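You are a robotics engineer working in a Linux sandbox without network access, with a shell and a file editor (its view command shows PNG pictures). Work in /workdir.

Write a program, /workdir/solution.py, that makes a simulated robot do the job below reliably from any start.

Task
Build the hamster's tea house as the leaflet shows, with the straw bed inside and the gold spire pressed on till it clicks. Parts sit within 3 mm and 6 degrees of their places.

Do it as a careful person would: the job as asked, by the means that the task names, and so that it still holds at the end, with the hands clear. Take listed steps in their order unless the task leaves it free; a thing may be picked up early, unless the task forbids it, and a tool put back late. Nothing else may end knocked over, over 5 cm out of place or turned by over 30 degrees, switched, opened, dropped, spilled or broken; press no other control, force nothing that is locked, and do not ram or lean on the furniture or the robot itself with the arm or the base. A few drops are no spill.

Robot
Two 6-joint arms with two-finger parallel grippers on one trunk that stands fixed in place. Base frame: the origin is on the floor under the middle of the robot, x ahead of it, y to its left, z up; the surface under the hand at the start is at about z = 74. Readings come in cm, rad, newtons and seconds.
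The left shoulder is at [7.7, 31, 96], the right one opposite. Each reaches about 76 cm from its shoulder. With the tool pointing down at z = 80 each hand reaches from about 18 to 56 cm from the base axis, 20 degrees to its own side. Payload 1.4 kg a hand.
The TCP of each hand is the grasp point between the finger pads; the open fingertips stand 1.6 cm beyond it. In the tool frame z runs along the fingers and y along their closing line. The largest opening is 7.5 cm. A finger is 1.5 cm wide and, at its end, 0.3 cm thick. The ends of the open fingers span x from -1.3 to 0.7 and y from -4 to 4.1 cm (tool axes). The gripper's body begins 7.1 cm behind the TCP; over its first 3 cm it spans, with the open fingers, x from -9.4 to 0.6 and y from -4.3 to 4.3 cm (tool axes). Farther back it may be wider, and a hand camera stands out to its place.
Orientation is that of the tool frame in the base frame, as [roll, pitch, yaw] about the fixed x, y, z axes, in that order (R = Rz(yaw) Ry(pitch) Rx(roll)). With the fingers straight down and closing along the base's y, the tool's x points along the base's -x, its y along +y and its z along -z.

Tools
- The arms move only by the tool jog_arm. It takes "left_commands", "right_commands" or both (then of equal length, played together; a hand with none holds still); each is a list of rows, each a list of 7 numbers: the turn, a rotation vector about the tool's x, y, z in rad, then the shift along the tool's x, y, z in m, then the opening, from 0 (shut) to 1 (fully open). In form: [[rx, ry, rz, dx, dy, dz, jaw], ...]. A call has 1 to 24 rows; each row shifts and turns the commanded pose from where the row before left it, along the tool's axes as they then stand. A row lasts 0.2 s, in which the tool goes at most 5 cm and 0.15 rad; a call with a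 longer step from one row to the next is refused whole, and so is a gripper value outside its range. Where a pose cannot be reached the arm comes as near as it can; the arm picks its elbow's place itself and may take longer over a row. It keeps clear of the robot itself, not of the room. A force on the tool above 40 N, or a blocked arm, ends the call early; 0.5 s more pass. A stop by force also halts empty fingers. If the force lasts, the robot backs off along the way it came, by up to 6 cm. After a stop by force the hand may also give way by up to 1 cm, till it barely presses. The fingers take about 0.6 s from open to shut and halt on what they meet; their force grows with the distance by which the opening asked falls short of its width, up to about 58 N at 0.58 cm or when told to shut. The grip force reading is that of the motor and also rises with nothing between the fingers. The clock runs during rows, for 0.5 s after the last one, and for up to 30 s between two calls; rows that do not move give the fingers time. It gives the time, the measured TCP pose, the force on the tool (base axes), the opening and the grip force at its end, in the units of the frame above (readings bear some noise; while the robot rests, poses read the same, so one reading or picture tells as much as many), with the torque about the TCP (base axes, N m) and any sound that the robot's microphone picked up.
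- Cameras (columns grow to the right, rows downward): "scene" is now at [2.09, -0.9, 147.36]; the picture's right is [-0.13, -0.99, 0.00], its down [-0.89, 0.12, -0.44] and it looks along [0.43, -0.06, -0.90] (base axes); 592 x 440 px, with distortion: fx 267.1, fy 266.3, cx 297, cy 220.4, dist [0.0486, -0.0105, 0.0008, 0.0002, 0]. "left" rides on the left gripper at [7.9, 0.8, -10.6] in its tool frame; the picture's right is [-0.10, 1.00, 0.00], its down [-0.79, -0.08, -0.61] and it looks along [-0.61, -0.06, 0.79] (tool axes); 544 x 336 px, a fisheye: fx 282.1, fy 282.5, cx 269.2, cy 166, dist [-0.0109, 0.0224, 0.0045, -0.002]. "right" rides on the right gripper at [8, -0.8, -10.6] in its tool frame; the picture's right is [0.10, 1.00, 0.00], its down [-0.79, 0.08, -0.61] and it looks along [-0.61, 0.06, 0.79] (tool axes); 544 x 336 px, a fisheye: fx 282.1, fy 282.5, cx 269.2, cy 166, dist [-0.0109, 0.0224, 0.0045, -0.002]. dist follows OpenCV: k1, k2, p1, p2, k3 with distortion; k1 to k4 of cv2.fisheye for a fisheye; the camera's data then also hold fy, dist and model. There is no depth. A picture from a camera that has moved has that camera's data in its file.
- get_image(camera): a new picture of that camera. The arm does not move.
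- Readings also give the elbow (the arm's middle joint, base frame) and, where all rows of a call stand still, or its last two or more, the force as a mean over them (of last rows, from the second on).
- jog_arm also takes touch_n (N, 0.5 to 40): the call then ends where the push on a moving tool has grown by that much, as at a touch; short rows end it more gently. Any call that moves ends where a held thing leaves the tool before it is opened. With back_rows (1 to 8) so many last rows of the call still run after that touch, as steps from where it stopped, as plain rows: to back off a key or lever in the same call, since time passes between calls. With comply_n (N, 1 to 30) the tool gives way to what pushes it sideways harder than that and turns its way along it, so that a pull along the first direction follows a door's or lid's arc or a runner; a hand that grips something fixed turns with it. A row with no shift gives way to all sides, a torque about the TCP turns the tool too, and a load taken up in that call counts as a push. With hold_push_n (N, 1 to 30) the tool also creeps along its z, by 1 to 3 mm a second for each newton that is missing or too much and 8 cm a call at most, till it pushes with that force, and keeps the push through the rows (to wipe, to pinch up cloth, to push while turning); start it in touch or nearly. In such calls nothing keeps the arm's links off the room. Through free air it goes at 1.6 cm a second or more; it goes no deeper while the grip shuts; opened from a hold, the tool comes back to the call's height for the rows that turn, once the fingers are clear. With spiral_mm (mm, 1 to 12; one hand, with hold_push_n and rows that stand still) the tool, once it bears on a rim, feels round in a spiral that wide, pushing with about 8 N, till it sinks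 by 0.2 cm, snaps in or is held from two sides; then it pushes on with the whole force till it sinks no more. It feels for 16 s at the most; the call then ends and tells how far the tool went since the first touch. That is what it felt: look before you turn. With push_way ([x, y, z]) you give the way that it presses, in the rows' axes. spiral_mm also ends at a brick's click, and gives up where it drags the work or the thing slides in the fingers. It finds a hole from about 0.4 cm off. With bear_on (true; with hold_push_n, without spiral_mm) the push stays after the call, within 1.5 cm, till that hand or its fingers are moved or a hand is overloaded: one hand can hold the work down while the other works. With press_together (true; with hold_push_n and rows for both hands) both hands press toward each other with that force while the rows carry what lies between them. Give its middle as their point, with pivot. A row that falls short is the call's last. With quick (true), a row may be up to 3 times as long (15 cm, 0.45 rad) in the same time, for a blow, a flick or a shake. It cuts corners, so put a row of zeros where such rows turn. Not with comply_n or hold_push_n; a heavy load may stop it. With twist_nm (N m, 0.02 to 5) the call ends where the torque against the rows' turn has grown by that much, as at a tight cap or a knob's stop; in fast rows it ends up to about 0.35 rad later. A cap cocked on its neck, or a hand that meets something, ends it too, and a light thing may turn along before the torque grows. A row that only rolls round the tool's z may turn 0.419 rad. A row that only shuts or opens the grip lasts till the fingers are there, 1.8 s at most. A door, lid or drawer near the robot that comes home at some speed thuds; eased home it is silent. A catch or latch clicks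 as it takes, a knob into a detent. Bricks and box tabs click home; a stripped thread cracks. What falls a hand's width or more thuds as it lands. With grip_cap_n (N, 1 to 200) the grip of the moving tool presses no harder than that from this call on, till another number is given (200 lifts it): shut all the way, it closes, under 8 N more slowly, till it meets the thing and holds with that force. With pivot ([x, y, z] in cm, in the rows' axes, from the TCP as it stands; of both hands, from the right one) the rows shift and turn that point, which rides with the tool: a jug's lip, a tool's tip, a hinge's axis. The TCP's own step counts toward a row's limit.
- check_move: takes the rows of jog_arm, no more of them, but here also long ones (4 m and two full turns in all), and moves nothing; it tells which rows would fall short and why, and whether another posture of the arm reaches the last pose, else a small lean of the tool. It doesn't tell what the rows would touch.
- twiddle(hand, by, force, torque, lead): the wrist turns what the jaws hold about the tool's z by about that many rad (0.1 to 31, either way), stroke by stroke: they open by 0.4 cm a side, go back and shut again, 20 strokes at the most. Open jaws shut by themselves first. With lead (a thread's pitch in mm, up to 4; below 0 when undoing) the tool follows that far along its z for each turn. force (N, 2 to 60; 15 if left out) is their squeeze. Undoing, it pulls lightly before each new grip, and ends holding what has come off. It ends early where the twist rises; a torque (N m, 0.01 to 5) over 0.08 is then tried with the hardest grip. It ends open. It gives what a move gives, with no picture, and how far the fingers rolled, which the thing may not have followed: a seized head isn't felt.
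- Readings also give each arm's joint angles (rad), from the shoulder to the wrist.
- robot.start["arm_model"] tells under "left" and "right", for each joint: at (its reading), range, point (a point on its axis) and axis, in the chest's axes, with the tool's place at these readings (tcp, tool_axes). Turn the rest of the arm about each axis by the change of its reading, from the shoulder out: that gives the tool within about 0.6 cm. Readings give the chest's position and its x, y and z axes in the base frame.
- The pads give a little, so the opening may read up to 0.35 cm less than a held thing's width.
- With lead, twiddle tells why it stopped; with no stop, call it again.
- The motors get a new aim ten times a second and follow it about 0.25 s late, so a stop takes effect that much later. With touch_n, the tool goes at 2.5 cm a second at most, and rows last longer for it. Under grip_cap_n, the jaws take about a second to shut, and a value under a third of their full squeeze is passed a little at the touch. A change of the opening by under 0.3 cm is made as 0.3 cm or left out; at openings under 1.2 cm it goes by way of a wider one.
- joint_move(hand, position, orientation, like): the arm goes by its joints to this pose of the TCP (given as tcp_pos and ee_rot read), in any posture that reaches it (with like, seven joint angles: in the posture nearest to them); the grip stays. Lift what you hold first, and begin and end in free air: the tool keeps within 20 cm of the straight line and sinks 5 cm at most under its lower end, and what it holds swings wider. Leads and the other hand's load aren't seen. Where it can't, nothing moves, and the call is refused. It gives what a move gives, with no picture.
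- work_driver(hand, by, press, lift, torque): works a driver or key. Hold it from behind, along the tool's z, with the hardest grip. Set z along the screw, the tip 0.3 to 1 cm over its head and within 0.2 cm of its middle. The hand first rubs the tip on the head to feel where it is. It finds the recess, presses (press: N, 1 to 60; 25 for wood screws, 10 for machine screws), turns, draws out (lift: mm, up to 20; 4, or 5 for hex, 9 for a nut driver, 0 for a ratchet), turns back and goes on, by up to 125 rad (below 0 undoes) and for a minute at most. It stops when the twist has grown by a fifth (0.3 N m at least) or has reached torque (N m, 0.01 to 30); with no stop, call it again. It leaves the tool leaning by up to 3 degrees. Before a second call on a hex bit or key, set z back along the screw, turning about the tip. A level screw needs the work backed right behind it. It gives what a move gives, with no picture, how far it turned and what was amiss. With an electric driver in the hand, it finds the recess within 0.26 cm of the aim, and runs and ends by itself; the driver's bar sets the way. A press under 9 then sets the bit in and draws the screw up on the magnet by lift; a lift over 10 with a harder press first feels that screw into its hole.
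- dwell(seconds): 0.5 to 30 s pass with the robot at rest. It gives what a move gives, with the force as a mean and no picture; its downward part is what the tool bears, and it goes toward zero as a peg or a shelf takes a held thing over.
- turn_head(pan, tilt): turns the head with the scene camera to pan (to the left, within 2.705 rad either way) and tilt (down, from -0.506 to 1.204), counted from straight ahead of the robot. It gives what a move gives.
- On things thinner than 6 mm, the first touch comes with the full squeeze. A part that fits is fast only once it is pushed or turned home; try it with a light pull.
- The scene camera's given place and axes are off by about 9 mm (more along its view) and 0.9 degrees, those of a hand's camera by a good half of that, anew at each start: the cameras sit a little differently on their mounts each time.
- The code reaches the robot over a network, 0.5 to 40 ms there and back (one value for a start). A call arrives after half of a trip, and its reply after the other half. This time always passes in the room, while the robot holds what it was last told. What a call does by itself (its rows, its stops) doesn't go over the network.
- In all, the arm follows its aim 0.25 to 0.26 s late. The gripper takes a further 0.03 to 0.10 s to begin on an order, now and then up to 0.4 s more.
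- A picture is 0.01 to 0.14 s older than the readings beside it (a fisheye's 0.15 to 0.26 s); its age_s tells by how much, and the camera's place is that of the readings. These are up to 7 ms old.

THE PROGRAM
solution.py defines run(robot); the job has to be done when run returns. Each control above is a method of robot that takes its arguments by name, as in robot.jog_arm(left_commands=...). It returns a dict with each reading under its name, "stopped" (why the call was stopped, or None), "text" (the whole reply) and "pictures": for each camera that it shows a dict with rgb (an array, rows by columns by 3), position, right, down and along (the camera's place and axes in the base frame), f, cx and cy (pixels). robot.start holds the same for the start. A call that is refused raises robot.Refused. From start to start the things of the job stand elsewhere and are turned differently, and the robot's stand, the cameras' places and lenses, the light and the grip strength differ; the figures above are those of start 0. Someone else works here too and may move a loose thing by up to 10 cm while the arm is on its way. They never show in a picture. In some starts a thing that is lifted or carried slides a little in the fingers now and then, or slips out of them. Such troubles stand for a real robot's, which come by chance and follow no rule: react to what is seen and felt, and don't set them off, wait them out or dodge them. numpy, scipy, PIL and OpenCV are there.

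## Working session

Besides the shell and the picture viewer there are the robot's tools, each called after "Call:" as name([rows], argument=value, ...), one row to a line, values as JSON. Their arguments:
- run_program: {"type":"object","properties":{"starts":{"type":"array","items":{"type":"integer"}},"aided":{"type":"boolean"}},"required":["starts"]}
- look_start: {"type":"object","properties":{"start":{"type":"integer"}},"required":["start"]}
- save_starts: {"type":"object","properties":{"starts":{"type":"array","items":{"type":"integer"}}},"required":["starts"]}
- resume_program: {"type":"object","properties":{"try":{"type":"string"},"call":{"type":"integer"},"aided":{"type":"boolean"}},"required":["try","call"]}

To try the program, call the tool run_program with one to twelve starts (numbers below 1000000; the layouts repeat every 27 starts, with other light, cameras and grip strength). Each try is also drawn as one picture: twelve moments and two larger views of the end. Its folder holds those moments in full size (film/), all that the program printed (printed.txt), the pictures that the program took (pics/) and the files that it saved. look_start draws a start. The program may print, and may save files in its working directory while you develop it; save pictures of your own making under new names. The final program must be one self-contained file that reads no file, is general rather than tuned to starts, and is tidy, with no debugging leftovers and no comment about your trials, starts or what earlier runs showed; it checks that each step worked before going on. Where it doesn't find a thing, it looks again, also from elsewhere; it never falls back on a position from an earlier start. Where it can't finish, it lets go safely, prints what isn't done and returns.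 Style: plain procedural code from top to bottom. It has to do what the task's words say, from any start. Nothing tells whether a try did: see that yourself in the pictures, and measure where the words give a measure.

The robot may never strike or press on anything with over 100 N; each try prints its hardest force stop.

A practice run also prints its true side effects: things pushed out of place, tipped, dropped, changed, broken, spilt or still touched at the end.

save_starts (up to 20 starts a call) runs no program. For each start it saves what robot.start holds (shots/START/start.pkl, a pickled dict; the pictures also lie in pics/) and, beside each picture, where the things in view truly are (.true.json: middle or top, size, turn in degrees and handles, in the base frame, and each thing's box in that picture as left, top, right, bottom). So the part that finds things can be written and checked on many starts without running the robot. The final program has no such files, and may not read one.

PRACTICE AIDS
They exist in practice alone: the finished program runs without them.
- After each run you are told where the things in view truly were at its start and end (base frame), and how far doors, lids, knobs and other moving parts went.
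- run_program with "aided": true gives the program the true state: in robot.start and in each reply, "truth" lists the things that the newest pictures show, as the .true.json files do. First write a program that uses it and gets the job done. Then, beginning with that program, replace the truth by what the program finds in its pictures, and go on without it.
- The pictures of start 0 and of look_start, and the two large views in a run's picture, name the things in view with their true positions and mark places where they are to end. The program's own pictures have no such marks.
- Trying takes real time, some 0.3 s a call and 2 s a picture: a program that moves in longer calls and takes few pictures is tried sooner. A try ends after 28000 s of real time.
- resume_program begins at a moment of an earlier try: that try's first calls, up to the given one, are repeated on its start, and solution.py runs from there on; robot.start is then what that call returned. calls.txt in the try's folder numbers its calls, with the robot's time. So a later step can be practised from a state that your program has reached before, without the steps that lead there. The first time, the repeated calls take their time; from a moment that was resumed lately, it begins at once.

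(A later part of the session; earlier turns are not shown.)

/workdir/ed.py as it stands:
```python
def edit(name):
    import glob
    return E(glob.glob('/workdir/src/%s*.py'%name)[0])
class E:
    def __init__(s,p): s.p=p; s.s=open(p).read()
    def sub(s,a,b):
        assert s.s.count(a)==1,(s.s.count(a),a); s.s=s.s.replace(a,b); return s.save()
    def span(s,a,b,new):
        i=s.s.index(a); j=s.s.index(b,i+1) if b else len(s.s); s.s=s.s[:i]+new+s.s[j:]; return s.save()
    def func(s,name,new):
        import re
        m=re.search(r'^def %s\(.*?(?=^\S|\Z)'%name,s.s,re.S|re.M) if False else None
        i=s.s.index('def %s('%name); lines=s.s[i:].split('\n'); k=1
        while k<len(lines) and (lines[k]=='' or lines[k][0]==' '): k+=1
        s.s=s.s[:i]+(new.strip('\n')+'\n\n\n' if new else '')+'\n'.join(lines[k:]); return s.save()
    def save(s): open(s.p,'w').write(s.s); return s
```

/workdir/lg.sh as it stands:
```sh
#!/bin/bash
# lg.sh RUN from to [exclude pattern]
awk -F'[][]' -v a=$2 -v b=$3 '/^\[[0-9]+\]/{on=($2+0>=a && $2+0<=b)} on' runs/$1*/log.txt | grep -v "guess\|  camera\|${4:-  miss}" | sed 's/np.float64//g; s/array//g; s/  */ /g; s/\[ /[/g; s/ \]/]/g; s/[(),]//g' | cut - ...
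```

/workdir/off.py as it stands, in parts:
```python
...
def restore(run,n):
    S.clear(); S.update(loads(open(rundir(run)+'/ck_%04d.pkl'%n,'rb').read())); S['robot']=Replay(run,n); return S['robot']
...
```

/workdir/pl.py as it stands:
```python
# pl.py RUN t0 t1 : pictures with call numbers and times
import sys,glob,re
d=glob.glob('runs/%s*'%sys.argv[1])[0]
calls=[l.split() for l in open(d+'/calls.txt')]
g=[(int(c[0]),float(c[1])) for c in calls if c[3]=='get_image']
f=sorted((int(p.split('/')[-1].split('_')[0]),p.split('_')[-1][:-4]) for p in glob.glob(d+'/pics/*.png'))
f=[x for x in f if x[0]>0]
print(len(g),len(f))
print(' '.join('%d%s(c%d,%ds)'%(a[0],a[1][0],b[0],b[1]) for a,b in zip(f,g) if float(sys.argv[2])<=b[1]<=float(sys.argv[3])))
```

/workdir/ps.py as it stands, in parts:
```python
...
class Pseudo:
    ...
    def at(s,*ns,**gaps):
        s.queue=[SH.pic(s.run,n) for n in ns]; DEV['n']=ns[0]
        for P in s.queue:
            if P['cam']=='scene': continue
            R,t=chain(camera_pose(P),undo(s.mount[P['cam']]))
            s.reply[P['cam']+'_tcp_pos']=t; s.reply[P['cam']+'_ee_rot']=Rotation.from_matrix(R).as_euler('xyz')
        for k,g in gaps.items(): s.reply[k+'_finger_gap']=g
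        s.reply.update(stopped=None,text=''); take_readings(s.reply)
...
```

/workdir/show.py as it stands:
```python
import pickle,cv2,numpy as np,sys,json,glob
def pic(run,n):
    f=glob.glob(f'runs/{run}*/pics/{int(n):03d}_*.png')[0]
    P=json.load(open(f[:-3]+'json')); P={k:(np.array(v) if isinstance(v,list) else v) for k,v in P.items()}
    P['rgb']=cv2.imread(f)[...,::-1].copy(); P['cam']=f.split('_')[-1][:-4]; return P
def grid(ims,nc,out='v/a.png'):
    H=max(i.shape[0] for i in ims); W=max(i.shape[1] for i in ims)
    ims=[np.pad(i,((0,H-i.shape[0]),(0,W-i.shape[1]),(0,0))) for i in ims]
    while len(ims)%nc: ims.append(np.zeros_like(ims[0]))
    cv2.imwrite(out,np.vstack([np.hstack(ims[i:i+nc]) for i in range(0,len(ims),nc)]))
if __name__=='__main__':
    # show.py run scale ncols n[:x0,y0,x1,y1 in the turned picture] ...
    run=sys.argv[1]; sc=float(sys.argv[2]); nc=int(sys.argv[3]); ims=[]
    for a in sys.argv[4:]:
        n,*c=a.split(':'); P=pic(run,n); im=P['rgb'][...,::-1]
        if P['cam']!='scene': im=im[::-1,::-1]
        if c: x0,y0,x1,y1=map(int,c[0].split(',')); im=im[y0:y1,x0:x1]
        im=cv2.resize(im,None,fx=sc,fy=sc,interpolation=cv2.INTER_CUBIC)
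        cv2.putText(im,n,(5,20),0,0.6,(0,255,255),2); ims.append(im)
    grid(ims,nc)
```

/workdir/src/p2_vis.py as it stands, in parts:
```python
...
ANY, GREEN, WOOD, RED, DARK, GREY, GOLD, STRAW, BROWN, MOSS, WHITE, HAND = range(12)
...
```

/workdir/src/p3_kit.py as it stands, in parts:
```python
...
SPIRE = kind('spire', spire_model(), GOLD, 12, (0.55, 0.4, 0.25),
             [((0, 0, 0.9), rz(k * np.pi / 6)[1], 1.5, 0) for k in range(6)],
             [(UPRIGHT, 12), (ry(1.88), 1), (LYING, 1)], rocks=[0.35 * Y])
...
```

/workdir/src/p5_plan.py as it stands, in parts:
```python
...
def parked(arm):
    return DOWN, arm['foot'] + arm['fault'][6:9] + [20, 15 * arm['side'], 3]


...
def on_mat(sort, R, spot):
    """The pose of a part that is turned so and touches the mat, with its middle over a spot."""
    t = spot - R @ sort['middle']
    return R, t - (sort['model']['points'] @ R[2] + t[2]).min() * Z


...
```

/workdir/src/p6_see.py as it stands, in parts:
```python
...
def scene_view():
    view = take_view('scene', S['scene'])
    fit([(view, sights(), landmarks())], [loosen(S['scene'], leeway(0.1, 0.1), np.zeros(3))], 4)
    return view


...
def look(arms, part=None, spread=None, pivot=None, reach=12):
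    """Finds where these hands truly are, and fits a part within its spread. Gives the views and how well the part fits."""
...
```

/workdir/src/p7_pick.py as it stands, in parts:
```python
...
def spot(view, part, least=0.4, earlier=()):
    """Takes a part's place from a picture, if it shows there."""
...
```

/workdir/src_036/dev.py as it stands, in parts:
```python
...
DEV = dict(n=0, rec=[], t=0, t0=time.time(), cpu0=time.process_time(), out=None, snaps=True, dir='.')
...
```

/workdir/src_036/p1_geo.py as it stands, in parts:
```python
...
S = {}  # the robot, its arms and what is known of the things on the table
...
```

Call:
resume_program(try="034_start273", call=396)

```text
start 273: the program ran to its end; ended at 1458 s after 537 calls; force stops 0; side effects: none; picture: runs/041_start273/film.png
truly, at the start (base frame, cm): straw bed block middle [31.1, 2.4, 75.8], turned -162.0 degrees; grooved corner post middle [59.1, 19.0, 80.3], turned -90.0 degrees; grooved corner post middle [59.1, 24.8, 80.3], turned -90.0 degrees; grooved corner post middle [59.1, 30.6, 80.3], turned -90.0 degrees; grooved corner post middle [59.1, 36.4, 80.3], turned -90.0 degrees; paper-paned wall middle [52.5, 31.0, 79.2], turned -90.0 degrees; round-window wall middle [39.1, 23.5, 79.2], turned -90.0 degrees; round-window wall middle [39.1, 34.5, 79.2], turned -90.0 degrees; doorway wall middle [46.5, 22.5, 79.2], turned -90.0 degrees; wide lower roof middle [53.5, -19.0, 77.1], turned -90.0 degrees; red upper storey middle [42.4, -40.0, 76.9], turned -73.0 degrees; pointed top roof middle [35.2, -17.4, 78.2], turned -180.0 degrees; veranda railing middle [44.8, -31.5, 77.5], turned -90.0 degrees; veranda railing middle [39.3, -31.5, 77.5], turned -90.0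 degrees; gold roof spire middle [49.8, -31.5, 76.4], turned -72.0 degrees; tea house floor middle [47.3, 1.0, 76.4], turned -90.0 degrees
truly, at the end (base frame, cm): straw bed block middle [48.7, 1.0, 77.5], turned 90.0 degrees; grooved corner post middle [53.0, -4.4, 80.5], turned -89.0 degrees; grooved corner post middle [44.6, -4.4, 80.5], turned -90.0 degrees; grooved corner post middle [53.0, 6.5, 80.5], turned -90.0 degrees; grooved corner post middle [44.6, 6.4, 80.5], turned -89.0 degrees; paper-paned wall middle [52.5, 31.0, 79.2], turned -90.0 degrees; round-window wall middle [48.7, -4.4, 80.4], turned -1.0 degrees; round-window wall middle [48.8, 6.5, 80.4], turned -180.0 degrees; doorway wall middle [46.5, 22.5, 79.2], turned -90.0 degrees; wide lower roof middle [53.5, -19.0, 77.1], turned -90.0 degrees; red upper storey middle [42.4, -40.0, 76.9], turned -74.0 degrees; pointed top roof middle [35.2, -17.4, 78.2], turned -180.0 degrees; veranda railing middle [44.8, -31.5, 77.5], turned -90.0 degrees; veranda railing middle [39.3, -31.5, 77.5], turned -90.0 degrees; gold roof spire middle [49.8, -31.5, 76.4], turned -72.0 degrees; tea house floor middle [47.3, 1.0, 76.4], turned -90.0 degrees
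^^^^^^^^^^^^^^^^^^^^^^^^^^^^^^^^^^^^^^^^^^^^^^^^^^^^^^^^^^^^^^^^^^^^^^^^^^^^^^^^^^^^
  File "solution.py", line 2183, in bring
    arm = pick(part, seats)
  File "solution.py", line 1803, in pick
    plan = approach(part, seats)
  File "solution.py", line 1732, in approach
    raise Trouble('there is no way to grip the ' + part['kind']['name'])
<run_path>.Trouble: there is no way to grip the wall
```

```bash
cd /workdir && ./lg.sh 041_start273 396 700 'miss \|widen\|follow\|look\|lower \|guess' | cut -c1-200 | head -70
```

```text
[401] ===== go robot t 514.60 real 12.72 cpu 0.23
[404] find wall 0.27 t [15.36 11.39 -0.12] r [6.6 19.5 26.3]
[409] find wall 0.43 t [15.24 -24.74 -0.1] r [38.1 8.6 122.5]
[414] find wall 0.47 t [13.93 9.48 0.82] r [5.3 39.5 15.]
[419] find wall 0.45 t [14.68 16.56 -1.54] r [5.7 38.9 -7.6]
[424] find wall 0.47 t [14.49 18.07 -1.61] r [5.6 38.3 -7.2]
[429] find wall 0.40 t [14.31 18.09 -1.65] r [5.4 38.3 -7.]
[434] find wall 0.37 t [2.22 -39.03 0.01] r [-0.1 -0. 118.1]
[439] find wall 0.36 t [19.52 -25.64 -1.7] r [0.1 -0. -1.]
[445] find wall 0.67 t [14.99 -23.74 0.] r [0.1 -0. 7.7]
[450] find wall 0.32 t [14.97 10.41 0.14] r [19.3 34.5 34.8]
[456] find wall 0.31 t [-9.82 37.9 0.55] r [-42.2 33. 145.8]
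[462] find wall 0.32 t [14.05 -26.1 0.51] r [26.9 18.1 102.9]
[468] find wall 0.34 t [15.47 -26.52 -0.92] r [8.7 40.9 4.9]
[473] find wall 0.37 t [0.06 39.25 -1.7] r [0. 0. 90.]
[478] find wall 0.42 t [15.04 24.78 -0.] r [17.1 14.3 165.1]
[483] find wall 0.30 t [12.09 20.17 0.4] r [8.7 5.2 121.3]
[488] find wall 0.39 t [14.91 -28.39 0.11] r [11.2 31.4 25.1]
[493] find wall 0.30 t [13.52 -4.01 0.] r [-0. -0. 31.9]
[493] TROUBLE the wall is nowhere to be seen
[496] find wall 0.33 t [15.03 10.99 0.04] r [29.2 7.2 168.2]
[501] find wall 0.42 t [15.05 10.87 0.04] r [29.6 8.9 171.]
[506] find wall 0.21 t [15.05 5.26 0.09] r [12. 22.7 39.8]
[511] find wall 0.32 t [-9.94 -41.07 -0.54] r [20.2 -3.7 33.5]
[516] find wall 0.38 t [19.01 -25.54 -1.7] r [0.5 -0. -0.8]
[521] find wall 0.38 t [14.96 -28.88 0.07] r [11. 31.4 25.]
[526] find wall 0.43 t [-0.7 37.93 0.] r [-0. -0. 61.2]
[531] find wall 0.86 t [15.05 -24.71 0.] r [-0.1 0.1 169.8]
[536] find wall 0.31 t [15.02 9.6 0.1] r [19. 34.3 35.6]
[541] find wall 0.31 t [13.22 -4.27 0.] r [-0. -0. 46.4]
[546] find wall 0.46 t [14.49 18.32 -1.62] r [5.5 38.2 -7.1]
[551] find wall 0.44 t [14.13 17.61 -1.61] r [5.6 35.4 -6.1]
[556] find wall 0.48 t [3.05 -38.98 0.06] r [4.3 -16. 114.1]
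[561] find wall 0.36 t [15.09 -30.73 0.02] r [11.9 26.1 42.3]
[566] find wall 0.30 t [-9.95 37.73 0.43] r [-41.2 34.5 143.5]
[572] find wall 0.34 t [14.06 -25.92 0.55] r [27. 18.6 102.8]
[577] find wall 0.37 t [15.06 24.66 0.] r [11.5 12.9 167.5]
[582] find wall 0.29 t [12.48 20.22 0.25] r [3.5 3.4 121.8]
[582] TROUBLE the wall is nowhere to be seen
[585] find wall 0.27 t [15.37 11.15 -0.12] r [6.6 19.4 26.2]
[590] find wall 0.42 t [15.25 -24.77 -0.1] r [37.9 8.4 122.7]
[595] find wall 0.40 t [16.05 -33.05 -1.7] r [-0.1 -0. 29.2]
[600] find wall 0.39 t [14.94 -28.39 0.1] r [11.2 31.4 25.4]
[605] find wall 0.34 t [14.65 -3.17 0.] r [0. -0. 29.3]
[611] find wall 0.33 t [-9.83 -41.06 -0.57] r [19.1 -4.5 31.5]
[616] find wall 0.45 t [-0.17 38.05 0.] r [-0. -0. 61.2]
[621] find wall 0.43 t [15.05 17.91 0.03] r [22.1 15.7 167.7]
[626] find wall 0.26 t [19.74 -26.79 -1.7] r [-0. -0. 165.1]
[631] find wall 0.88 t [15.07 -24.68 0.] r [-0. 0.2 169.9]
[636] find wall 0.31 t [14.98 9.75 0.14] r [19.2 34.2 34.4]
[642] find wall 0.43 t [14.57 19.09 -1.63] r [5.5 37.7 -7.1]
[647] find wall 0.44 t [1.98 -39.32 0.05] r [-0.5 -7.4 114.2]
[652] find wall 0.34 t [-1. 39.61 -1.58] r [-31.9 31.9 85.8]
[658] find wall 0.33 t [14.05 -25.9 0.55] r [27.1 18.7 103.]
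[663] find wall 0.40 t [14.4 24.54 0.55] r [34.5 23.6 142.2]
[668] find wall 0.29 t [11.17 20.02 0.75] r [24.5 9.3 136.2]
[668] TROUBLE the wall is nowhere to be seen
[671] find wall 0.27 t [15.37 11.15 -0.12] r [6.7 19.4 26.2]
[676] find wall 0.43 t [15.26 -24.76 -0.09] r [37.9 8.2 122.3]
[681] find wall 0.38 t [15.1 11.59 -0.06] r [11.9 20.1 16.9]
[686] find wall 0.31 t [-1.5 -44.02 1.85] r [-0. -0. 61.5]
[691] find wall 0.35 t [19.01 -25.56 -1.7] r [0.4 -0. -0.7]
[696] find wall 0.39 t [14.9 -28.38 0.12] r [11.3 31.4 25.4]
```

```bash
cd /workdir && ./lg.sh 041_start273 696 1000 'miss \|widen\|follow\|look\|lower \|guess' | cut -c1-200 | head -70; python3 pl.py 041_start273 0 530 | tail -c 200
```

```text
[696] find wall 0.39 t [14.9 -28.38 0.12] r [11.3 31.4 25.4]
[701] find wall 0.40 t [-0.86 37.72 0.] r [0. -0. 60.3]
[706] find wall 0.86 t [15.05 -24.72 0.] r [-0.1 -0.1 170.6]
[711] find wall 0.33 t [14.92 9.51 0.16] r [20. 34.5 33.1]
[716] find wall 0.31 t [-1.35 -46.3 1.42] r [0.1 0. -14.7]
[721] find wall 0.45 t [14.5 18.6 -1.64] r [5.5 37.8 -7.]
[726] find wall 0.47 t [2.11 -39.09 0.08] r [1.8 -11.6 114.2]
[731] find wall 0.52 t [15.13 -29.44 0.04] r [10.6 14.7 8.8]
[731] TROUBLE there is no way to grip the wall
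[734] find wall 0.27 t [15.36 11.15 -0.12] r [6.6 19.4 26.3]
[739] find wall 0.43 t [15.26 -24.72 -0.11] r [37.8 8.1 122.4]
[744] find wall 0.37 t [15.18 11.61 -0.03] r [11.6 20.1 18.9]
[749] find wall 0.31 t [-9.87 -40.97 -0.57] r [19.2 -4.5 31.6]
[755] find wall 0.38 t [14.93 -28.6 0.1] r [11. 31.4 25.]
[760] find wall 0.26 t [19.75 -26.77 -1.7] r [0. -0. -0.2]
[765] find wall 0.43 t [-0.64 37.8 0.] r [0. -0. 60.3]
[770] find wall 0.33 t [14.47 -4.61 0.41] r [-26.6 98.5 38.6]
[775] find wall 0.85 t [14.76 -24.61 0.] r [-0. 0.2 168.1]
[780] find wall 0.31 t [14.93 10.05 0.14] r [20. 34.2 33.3]
[785] find wall 0.46 t [14.47 18.38 -1.65] r [5.5 37.9 -6.9]
[790] find wall 0.48 t [12.01 38.77 0.15] r [-39.3 19.4 50.]
[790] TROUBLE there is no way to grip the wall
[793] find wall 0.27 t [15.36 11.15 -0.12] r [6.7 19.4 26.2]
[798] find wall 0.43 t [15.25 -24.8 -0.08] r [38.1 8.8 122.9]
[803] find wall 0.40 t [14.59 24.68 0.37] r [34.9 23.6 142.1]
[808] find wall 0.41 t [15.1 25.23 -0.05] r [18. 13.5 165.6]
[814] find wall 0.35 t [-0.5 39.61 -1.58] r [-31.9 31.9 85.8]
[820] find wall 0.29 t [11.15 20.08 0.74] r [24.8 9.1 136.1]
[825] find wall 0.32 t [14.78 -26.25 0.] r [23.6 9.8 133.3]
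[830] find wall 0.44 t [14.51 18.83 -1.65] r [5.5 37.6 -7.1]
[835] find wall 0.47 t [2.2 -38.99 0.05] r [1.8 -11.6 114.1]
[840] find wall 0.45 t [15.2 -28.65 -0.11] r [13. 23.3 13.1]
[840] TROUBLE there is no way to grip the wall
[843] find wall 0.27 t [15.37 11.15 -0.12] r [6.6 19.4 26.2]
[848] find wall 0.45 t [14.72 16.8 -1.53] r [5.8 39.1 -7.6]
[853] find wall 0.40 t [15.21 11.51 -0.09] r [11.2 19.8 16.2]
[858] find wall 0.31 t [-9.82 -41.12 -0.57] r [19.4 -4.3 32.7]
[864] find wall 0.41 t [14.93 -28.68 0.09] r [11. 31.4 25.3]
[869] find wall 0.26 t [14.93 11.25 -0.16] r [9. 20.4 21.4]
[874] find wall 0.37 t [0.39 39.42 -1.7] r [0. 0. 90.]
[879] find wall 0.30 t [20.07 -3.78 -0.79] r [-103.7 29.5 128.5]
[884] find wall 0.88 t [15.16 -24.57 0.] r [-0. 0.3 179.2]
[889] find wall 0.32 t [15.69 9.03 -0.32] r [13.3 21.8 57.6]
[894] find wall 0.45 t [14.47 18.55 -1.64] r [5.5 37.8 -7.2]
[899] find wall 0.40 t [12.02 38.53 0.36] r [-36.5 24.1 64.8]
[904] find wall 0.36 t [2.23 -38.8 0.01] r [-0.1 0. 119.1]
[909] find wall 0.31 t [-9.86 37.71 0.52] r [-41.8 33.6 144.8]
[915] find wall 0.37 t [14.97 -27.59 -0.03] r [47.4 15.9 127.9]
[920] find wall 0.40 t [14.44 24.57 0.5] r [34.7 23.3 141.8]
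[925] find wall 0.30 t [14.55 18.6 -1.63] r [5.7 37.8 -7.1]
[925] TROUBLE the wall is nowhere to be seen
[928] find wall 0.27 t [15.37 11.15 -0.12] r [6.7 19.4 26.1]
[933] find wall 0.45 t [14.72 16.8 -1.52] r [5.8 39.1 -7.6]
[933] TROUBLE there is no way to grip the wall
[933] Traceback most recent call last:
 File "solution.py" line 2290 in run
 install*steps[6]
 ~~~~~~~^^^^^^^^^^^^^
 File "solution.py" line 2245 in install
 bringpart [seat for drop in drops for seat in seats_atpart['kind'] pose depth drop] base
 ~~~~~^^^^^^^^^^^^^^^^^^^^^^^^^^^^^^^^^^^^^^^^^^^^^^^^^^^^^^^^^^^^^^^^^^^^^^^^^^^^^^^^^^^^^^^^^^^^
 File "solution.py" line 2183 in bring
 arm = pickpart seats
 File "solution.py" line 1803 in pick
 plan = approachpart seats
 File "solution.py" line 1732 in approach
 raise Trouble'there is no way to grip the ' + part['kind']['name']
<run_path>.Trouble: there is no way to grip the wall

[933] ===== end robot t 1458.10 real 709.93 cpu 145.73
5,438s) 828r(c336,438s) 833r(c342,444s) 838r(c343,445s) 843l(c346,447s) 848l(c347,447s) 851s(c375,473s) 856l(c376,474s) 861l(c381,481s) 866l(c382,481s) 872l(c387,490s) 878l(c390,494s) 883l(c404,524s)
```

View /workdir/runs/041_start273/film.png

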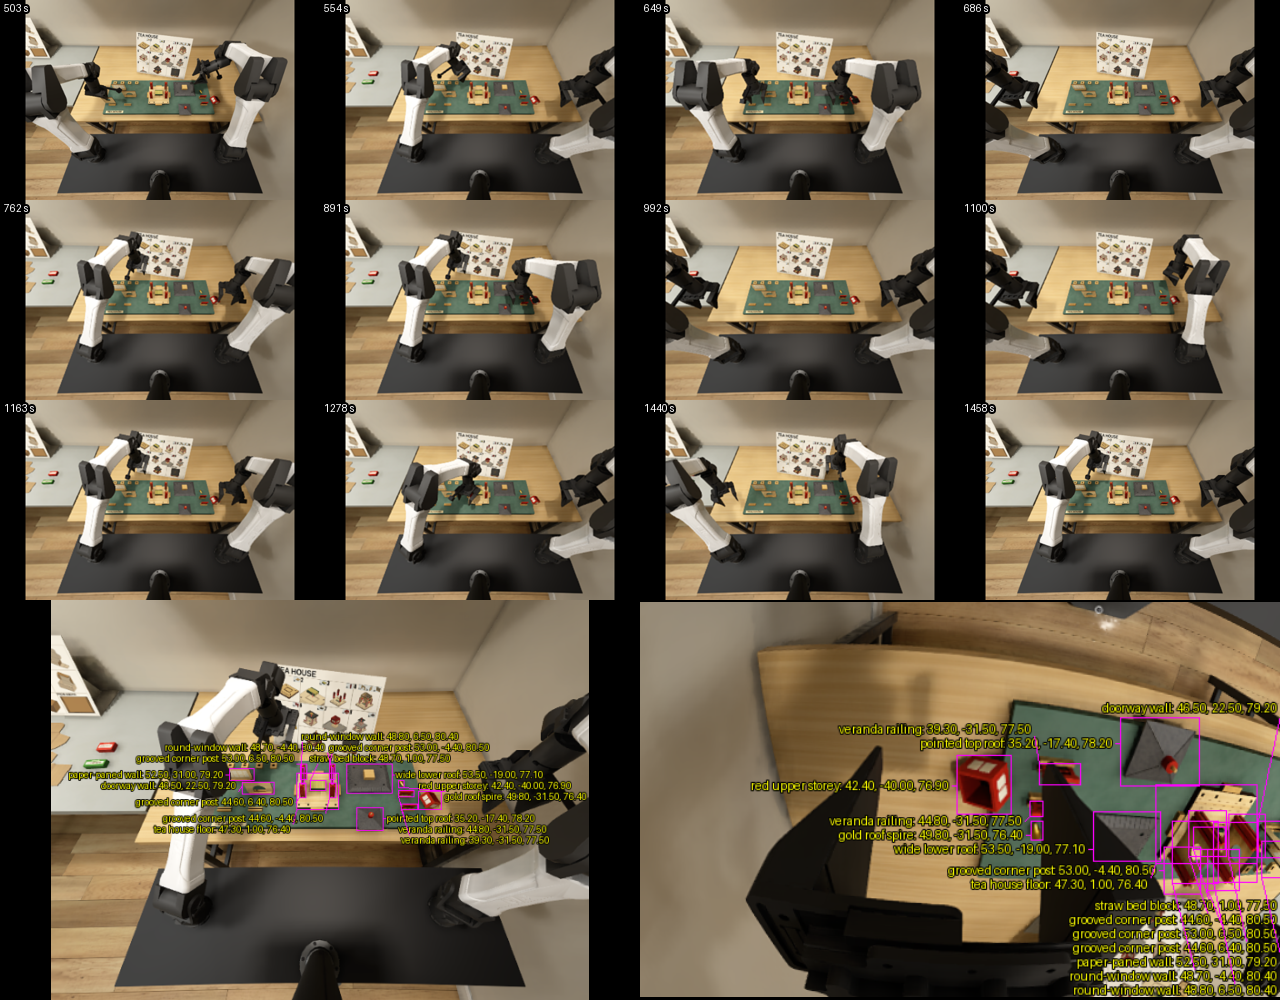

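```bash
cd /workdir && ls runs/036_start273/pics | tail -5; python3 pl.py 034_start273 380 530; cat runs/034_start273/printed.txt; sed -n 385,400p runs/034_start273/calls.txt; sed -n 385,400p runs/041_start273/calls.txt
```

```text
440_left.json
440_left.png
441_scene.json
441_scene.png
193 193
333l(c296,380s) 334r(c297,381s) 339l(c302,388s) 340r(c303,388s) 346l(c308,398s) 349l(c311,401s) 370l(c330,434s) 371r(c331,435s) 375l(c335,438s) 376r(c336,438s) 382l(c342,444s) 383r(c343,445s) 386l(c346,447s) 387r(c347,447s) 416l(c375,473s) 417r(c376,474s) 423l(c381,481s) 424r(c382,481s) 429l(c387,490s) 432l(c390,494s) 446s(c403,520s) 451l(c408,528s)
Stopped: the wall is nowhere to be seen. Not in place: wall, wall, wall, railing, railing, wide roof, storey, pointed roof, spire.
385 489.7 s joint_move
386 490.8 s jog_arm
387 490.8 s get_image
388 492.9 s jog_arm
389 494.0 s jog_arm
390 494.1 s get_image
391 496.0 s jog_arm
392 496.9 s jog_arm
393 497.8 s jog_arm
394 500.5 s jog_arm
395 503.0 s jog_arm
396 505.3 s jog_arm
397 506.0 s joint_move
398 506.9 s jog_arm
399 508.6 s jog_arm
400 510.9 s jog_arm
385 489.7 s joint_move
386 490.8 s jog_arm
387 490.8 s get_image
388 492.9 s jog_arm
389 494.0 s jog_arm
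390 494.1 s get_image
391 496.0 s jog_arm
392 496.9 s jog_arm
393 497.8 s jog_arm
394 500.5 s jog_arm
395 503.0 s jog_arm
396 508.2 s jog_arm
397 508.9 s joint_move
398 509.6 s joint_move
399 510.6 s jog_arm
400 512.1 s jog_arm
```

View /workdir/runs/036_start273/film.png

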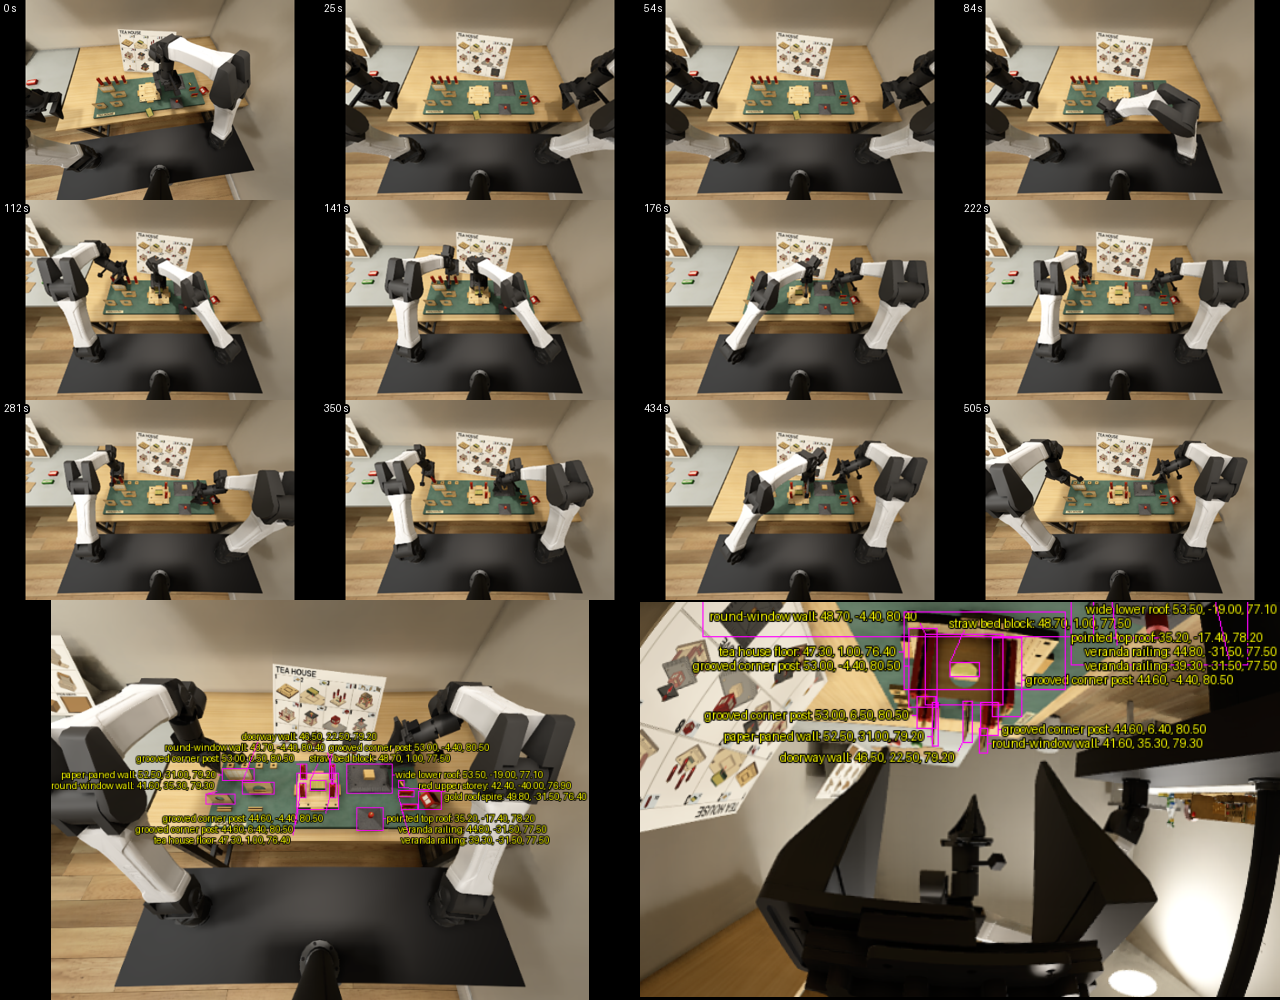

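```bash
cd /workdir && cat > m3.py <<'EOF'
from ed import edit
edit('p6').sub("+ [STRAW] * (sort is SPIRE)","+ [STRAW] * (sort is SPIRE) + [ANY] * (sort['colour'] == WOOD)")
EOF
python3 m3.py; python3 pl.py 034_start273 515 640; cat > p273.py <<'EOF'
exec(open('ps.py').read())
restore('035_start273',379)
P=S['robot']=Pseudo('034_start273','035_start273'); DEV['snaps']=True
la,ra=S['arms']; part=S['parts']['windows'][1]
def reset():
    part['fixed'], part['lost'] = False, True
    part['R'], part['t'] = on_mat(part['kind'], np.eye(3), np.array([-4.3,29.3,0]))
for f in sorted(glob.glob('runs/034_start273/pics/*.png'),key=lambda f:int(f.split('/')[-1].split('_')[0])):
    n=int(f.split('/')[-1].split('_')[0]); cam=f.split('_')[-1][:-4]
    if not 446<=n<=520: continue
    reset()
    if cam=='scene':
        for a in S['arms']: a['tool']['R'],a['tool']['t']=parked(a)
        P.queue=[SH.pic('034_start273',n)]; DEV['n']=n; v=scene_view()
    else:
        P.at(n,**{cam:7.5}); v=look([S['arms'][cam=='right']])[0][0]
    spot(v,part)
EOF
python3 p273.py | grep -v look
```

```text
193 193
446s(c403,520s) 451l(c408,528s) 456l(c413,536s) 461l(c418,543s) 467l(c423,550s) 472l(c428,558s) 477l(c433,567s) 482l(c438,576s) 488l(c443,584s) 493r(c448,594s) 498r(c453,602s) 503r(c458,610s) 509r(c463,620s) 515r(c469,631s)
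[446] find wall 0.5 t [-0.03 -0.17  2.45] r [ -0.    0.  164.9]
[451] find wall 0.46 t [-1.01 -0.43  2.64] r [-36.5  84.5  36.5]
[456] find wall 0.81 t [0.31 4.92 1.2 ] r [ -0.   -0.  119.5]
[461] find wall 0.71 t [-5.53 34.33  0.  ] r [ 0.1  0.  -1.9]
[467] find wall 0.78 t [-5.52 34.26 -0.  ] r [ 0.2  0.  -1.7]
[472] find wall 0.42 t [-10.38  33.55   0.79] r [-12.2  -7.4 120.3]
[477] find wall 0.0 t [-4.3 29.3  0. ] r [0. 0. 0.]
[482] find wall 0.85 t [-5.5  34.32  0.  ] r [ 0.  -0.  -1.5]
[488] find wall 0.5 t [1.39 4.15 1.51] r [-0.1 -0.1 53. ]
[493] find wall 0.41 t [-11.99  27.88   0.18] r [-90.2  52.9  90.2]
[498] find wall 0.45 t [-11.62  26.41  -0.  ] r [ -0.    0.  120.8]
[503] find wall 0.42 t [-0.04 16.09  5.9 ] r [27.3 32.9 72.4]
[509] find wall 0.27 t [  8.55 -21.95   2.2 ] r [-0.1  0.3 96.6]
[515] find wall 0.0 t [-4.3 29.3  0. ] r [0. 0. 0.]
[520] find wall 0.67 t [ 0.4  -4.    1.93] r [-21.2  39.3  85.2]
```

```bash
cd /workdir && ls && wc -l src/* && cat p273.py
```

```text
HB.pkl
HB2.pkl
HB279.pkl
T.pkl
V.pkl
a1.txt
a2.txt
an10.py
an11.py
an12.py
an13.py
an14.py
an4.py
an5.py
an6.py
an7.py
an8.py
an9.py
b1.py
b2.py
b3.py
b4.py
b5.py
b6.py
b7.py
bl.py
bl2.py
bl3.py
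bl4.py
build.py
c1.py
chk.py
dev_035.py
e1.py
e10.py
e11.py
e12.py
e2.py
e3.py
e4.py
e5.py
e6.py
e7.py
e8.py
e9.py
ed.py
exlib.py
f1.py
f2.py
f3.py
fake.py
final_034.py
g1.py
hb.py
hb2.py
hb3.py
hb4.py
hb5.py
hbr.py
head.py
hj.py
hs.py
kin.py
kin2.py
lab.py
last.py
lay.py
lg.sh
lim.py
log.pkl
log.txt
lw.py
m1.py
m2.py
m3.py
mj.py
mkck.py
mod.py
mont.py
mot.py
off.py
ov.py
p273.py
p276.py
p276b.py
p276c.py
p276d.py
p276e.py
p279.py
par.py
pf.py
pf2.py
pf3.py
pf4.py
pf5.py
pics
pl.py
plot.py
pr.py
ps.py
q1.py
q2.py
q3.py
reach.py
rect.py
runs
s1.py
s2.py
s3.py
s4.py
s5.py
s6.py
shots
show.py
sm.sh
solution.py
sp.py
src
src_018
src_024
src_028
src_029
src_030
src_031
src_032
src_033
src_036
src_old1
st276.pkl
start0
sv.py
sv0.txt
sv1.txt
t1.py
t10.py
t11.py
t12.py
t13.py
t14.py
t15.py
t16.py
t17.py
t18.py
t19.py
t2.py
t20.py
t3.py
t4.py
t5.py
t6.py
t7.py
t8.py
t9.py
tl.py
top.py
tr.py
tri.py
v
vis.py
w1.py
w2.py
w3.py
x1.py
x2.py
x3.py
x4.py
x5.py
x6.py
zm.py
zp.py
    70 src/dev.py
   100 src/p1_geo.py
   339 src/p2_vis.py
   164 src/p3_kit.py
   242 src/p4_arm.py
   409 src/p5_plan.py
   287 src/p6_see.py
   198 src/p7_pick.py
   247 src/p8_place.py
   219 src/p9_job.py
  2275 total
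exec(open('ps.py').read())
restore('035_start273',379)
P=S['robot']=Pseudo('034_start273','035_start273'); DEV['snaps']=True
la,ra=S['arms']; part=S['parts']['windows'][1]
def reset():
    part['fixed'], part['lost'] = False, True
    part['R'], part['t'] = on_mat(part['kind'], np.eye(3), np.array([-4.3,29.3,0]))
for f in sorted(glob.glob('runs/034_start273/pics/*.png'),key=lambda f:int(f.split('/')[-1].split('_')[0])):
    n=int(f.split('/')[-1].split('_')[0]); cam=f.split('_')[-1][:-4]
    if not 446<=n<=520: continue
    reset()
    if cam=='scene':
        for a in S['arms']: a['tool']['R'],a['tool']['t']=parked(a)
        P.queue=[SH.pic('034_start273',n)]; DEV['n']=n; v=scene_view()
    else:
        P.at(n,**{cam:7.5}); v=look([S['arms'][cam=='right']])[0][0]
    spot(v,part)
```

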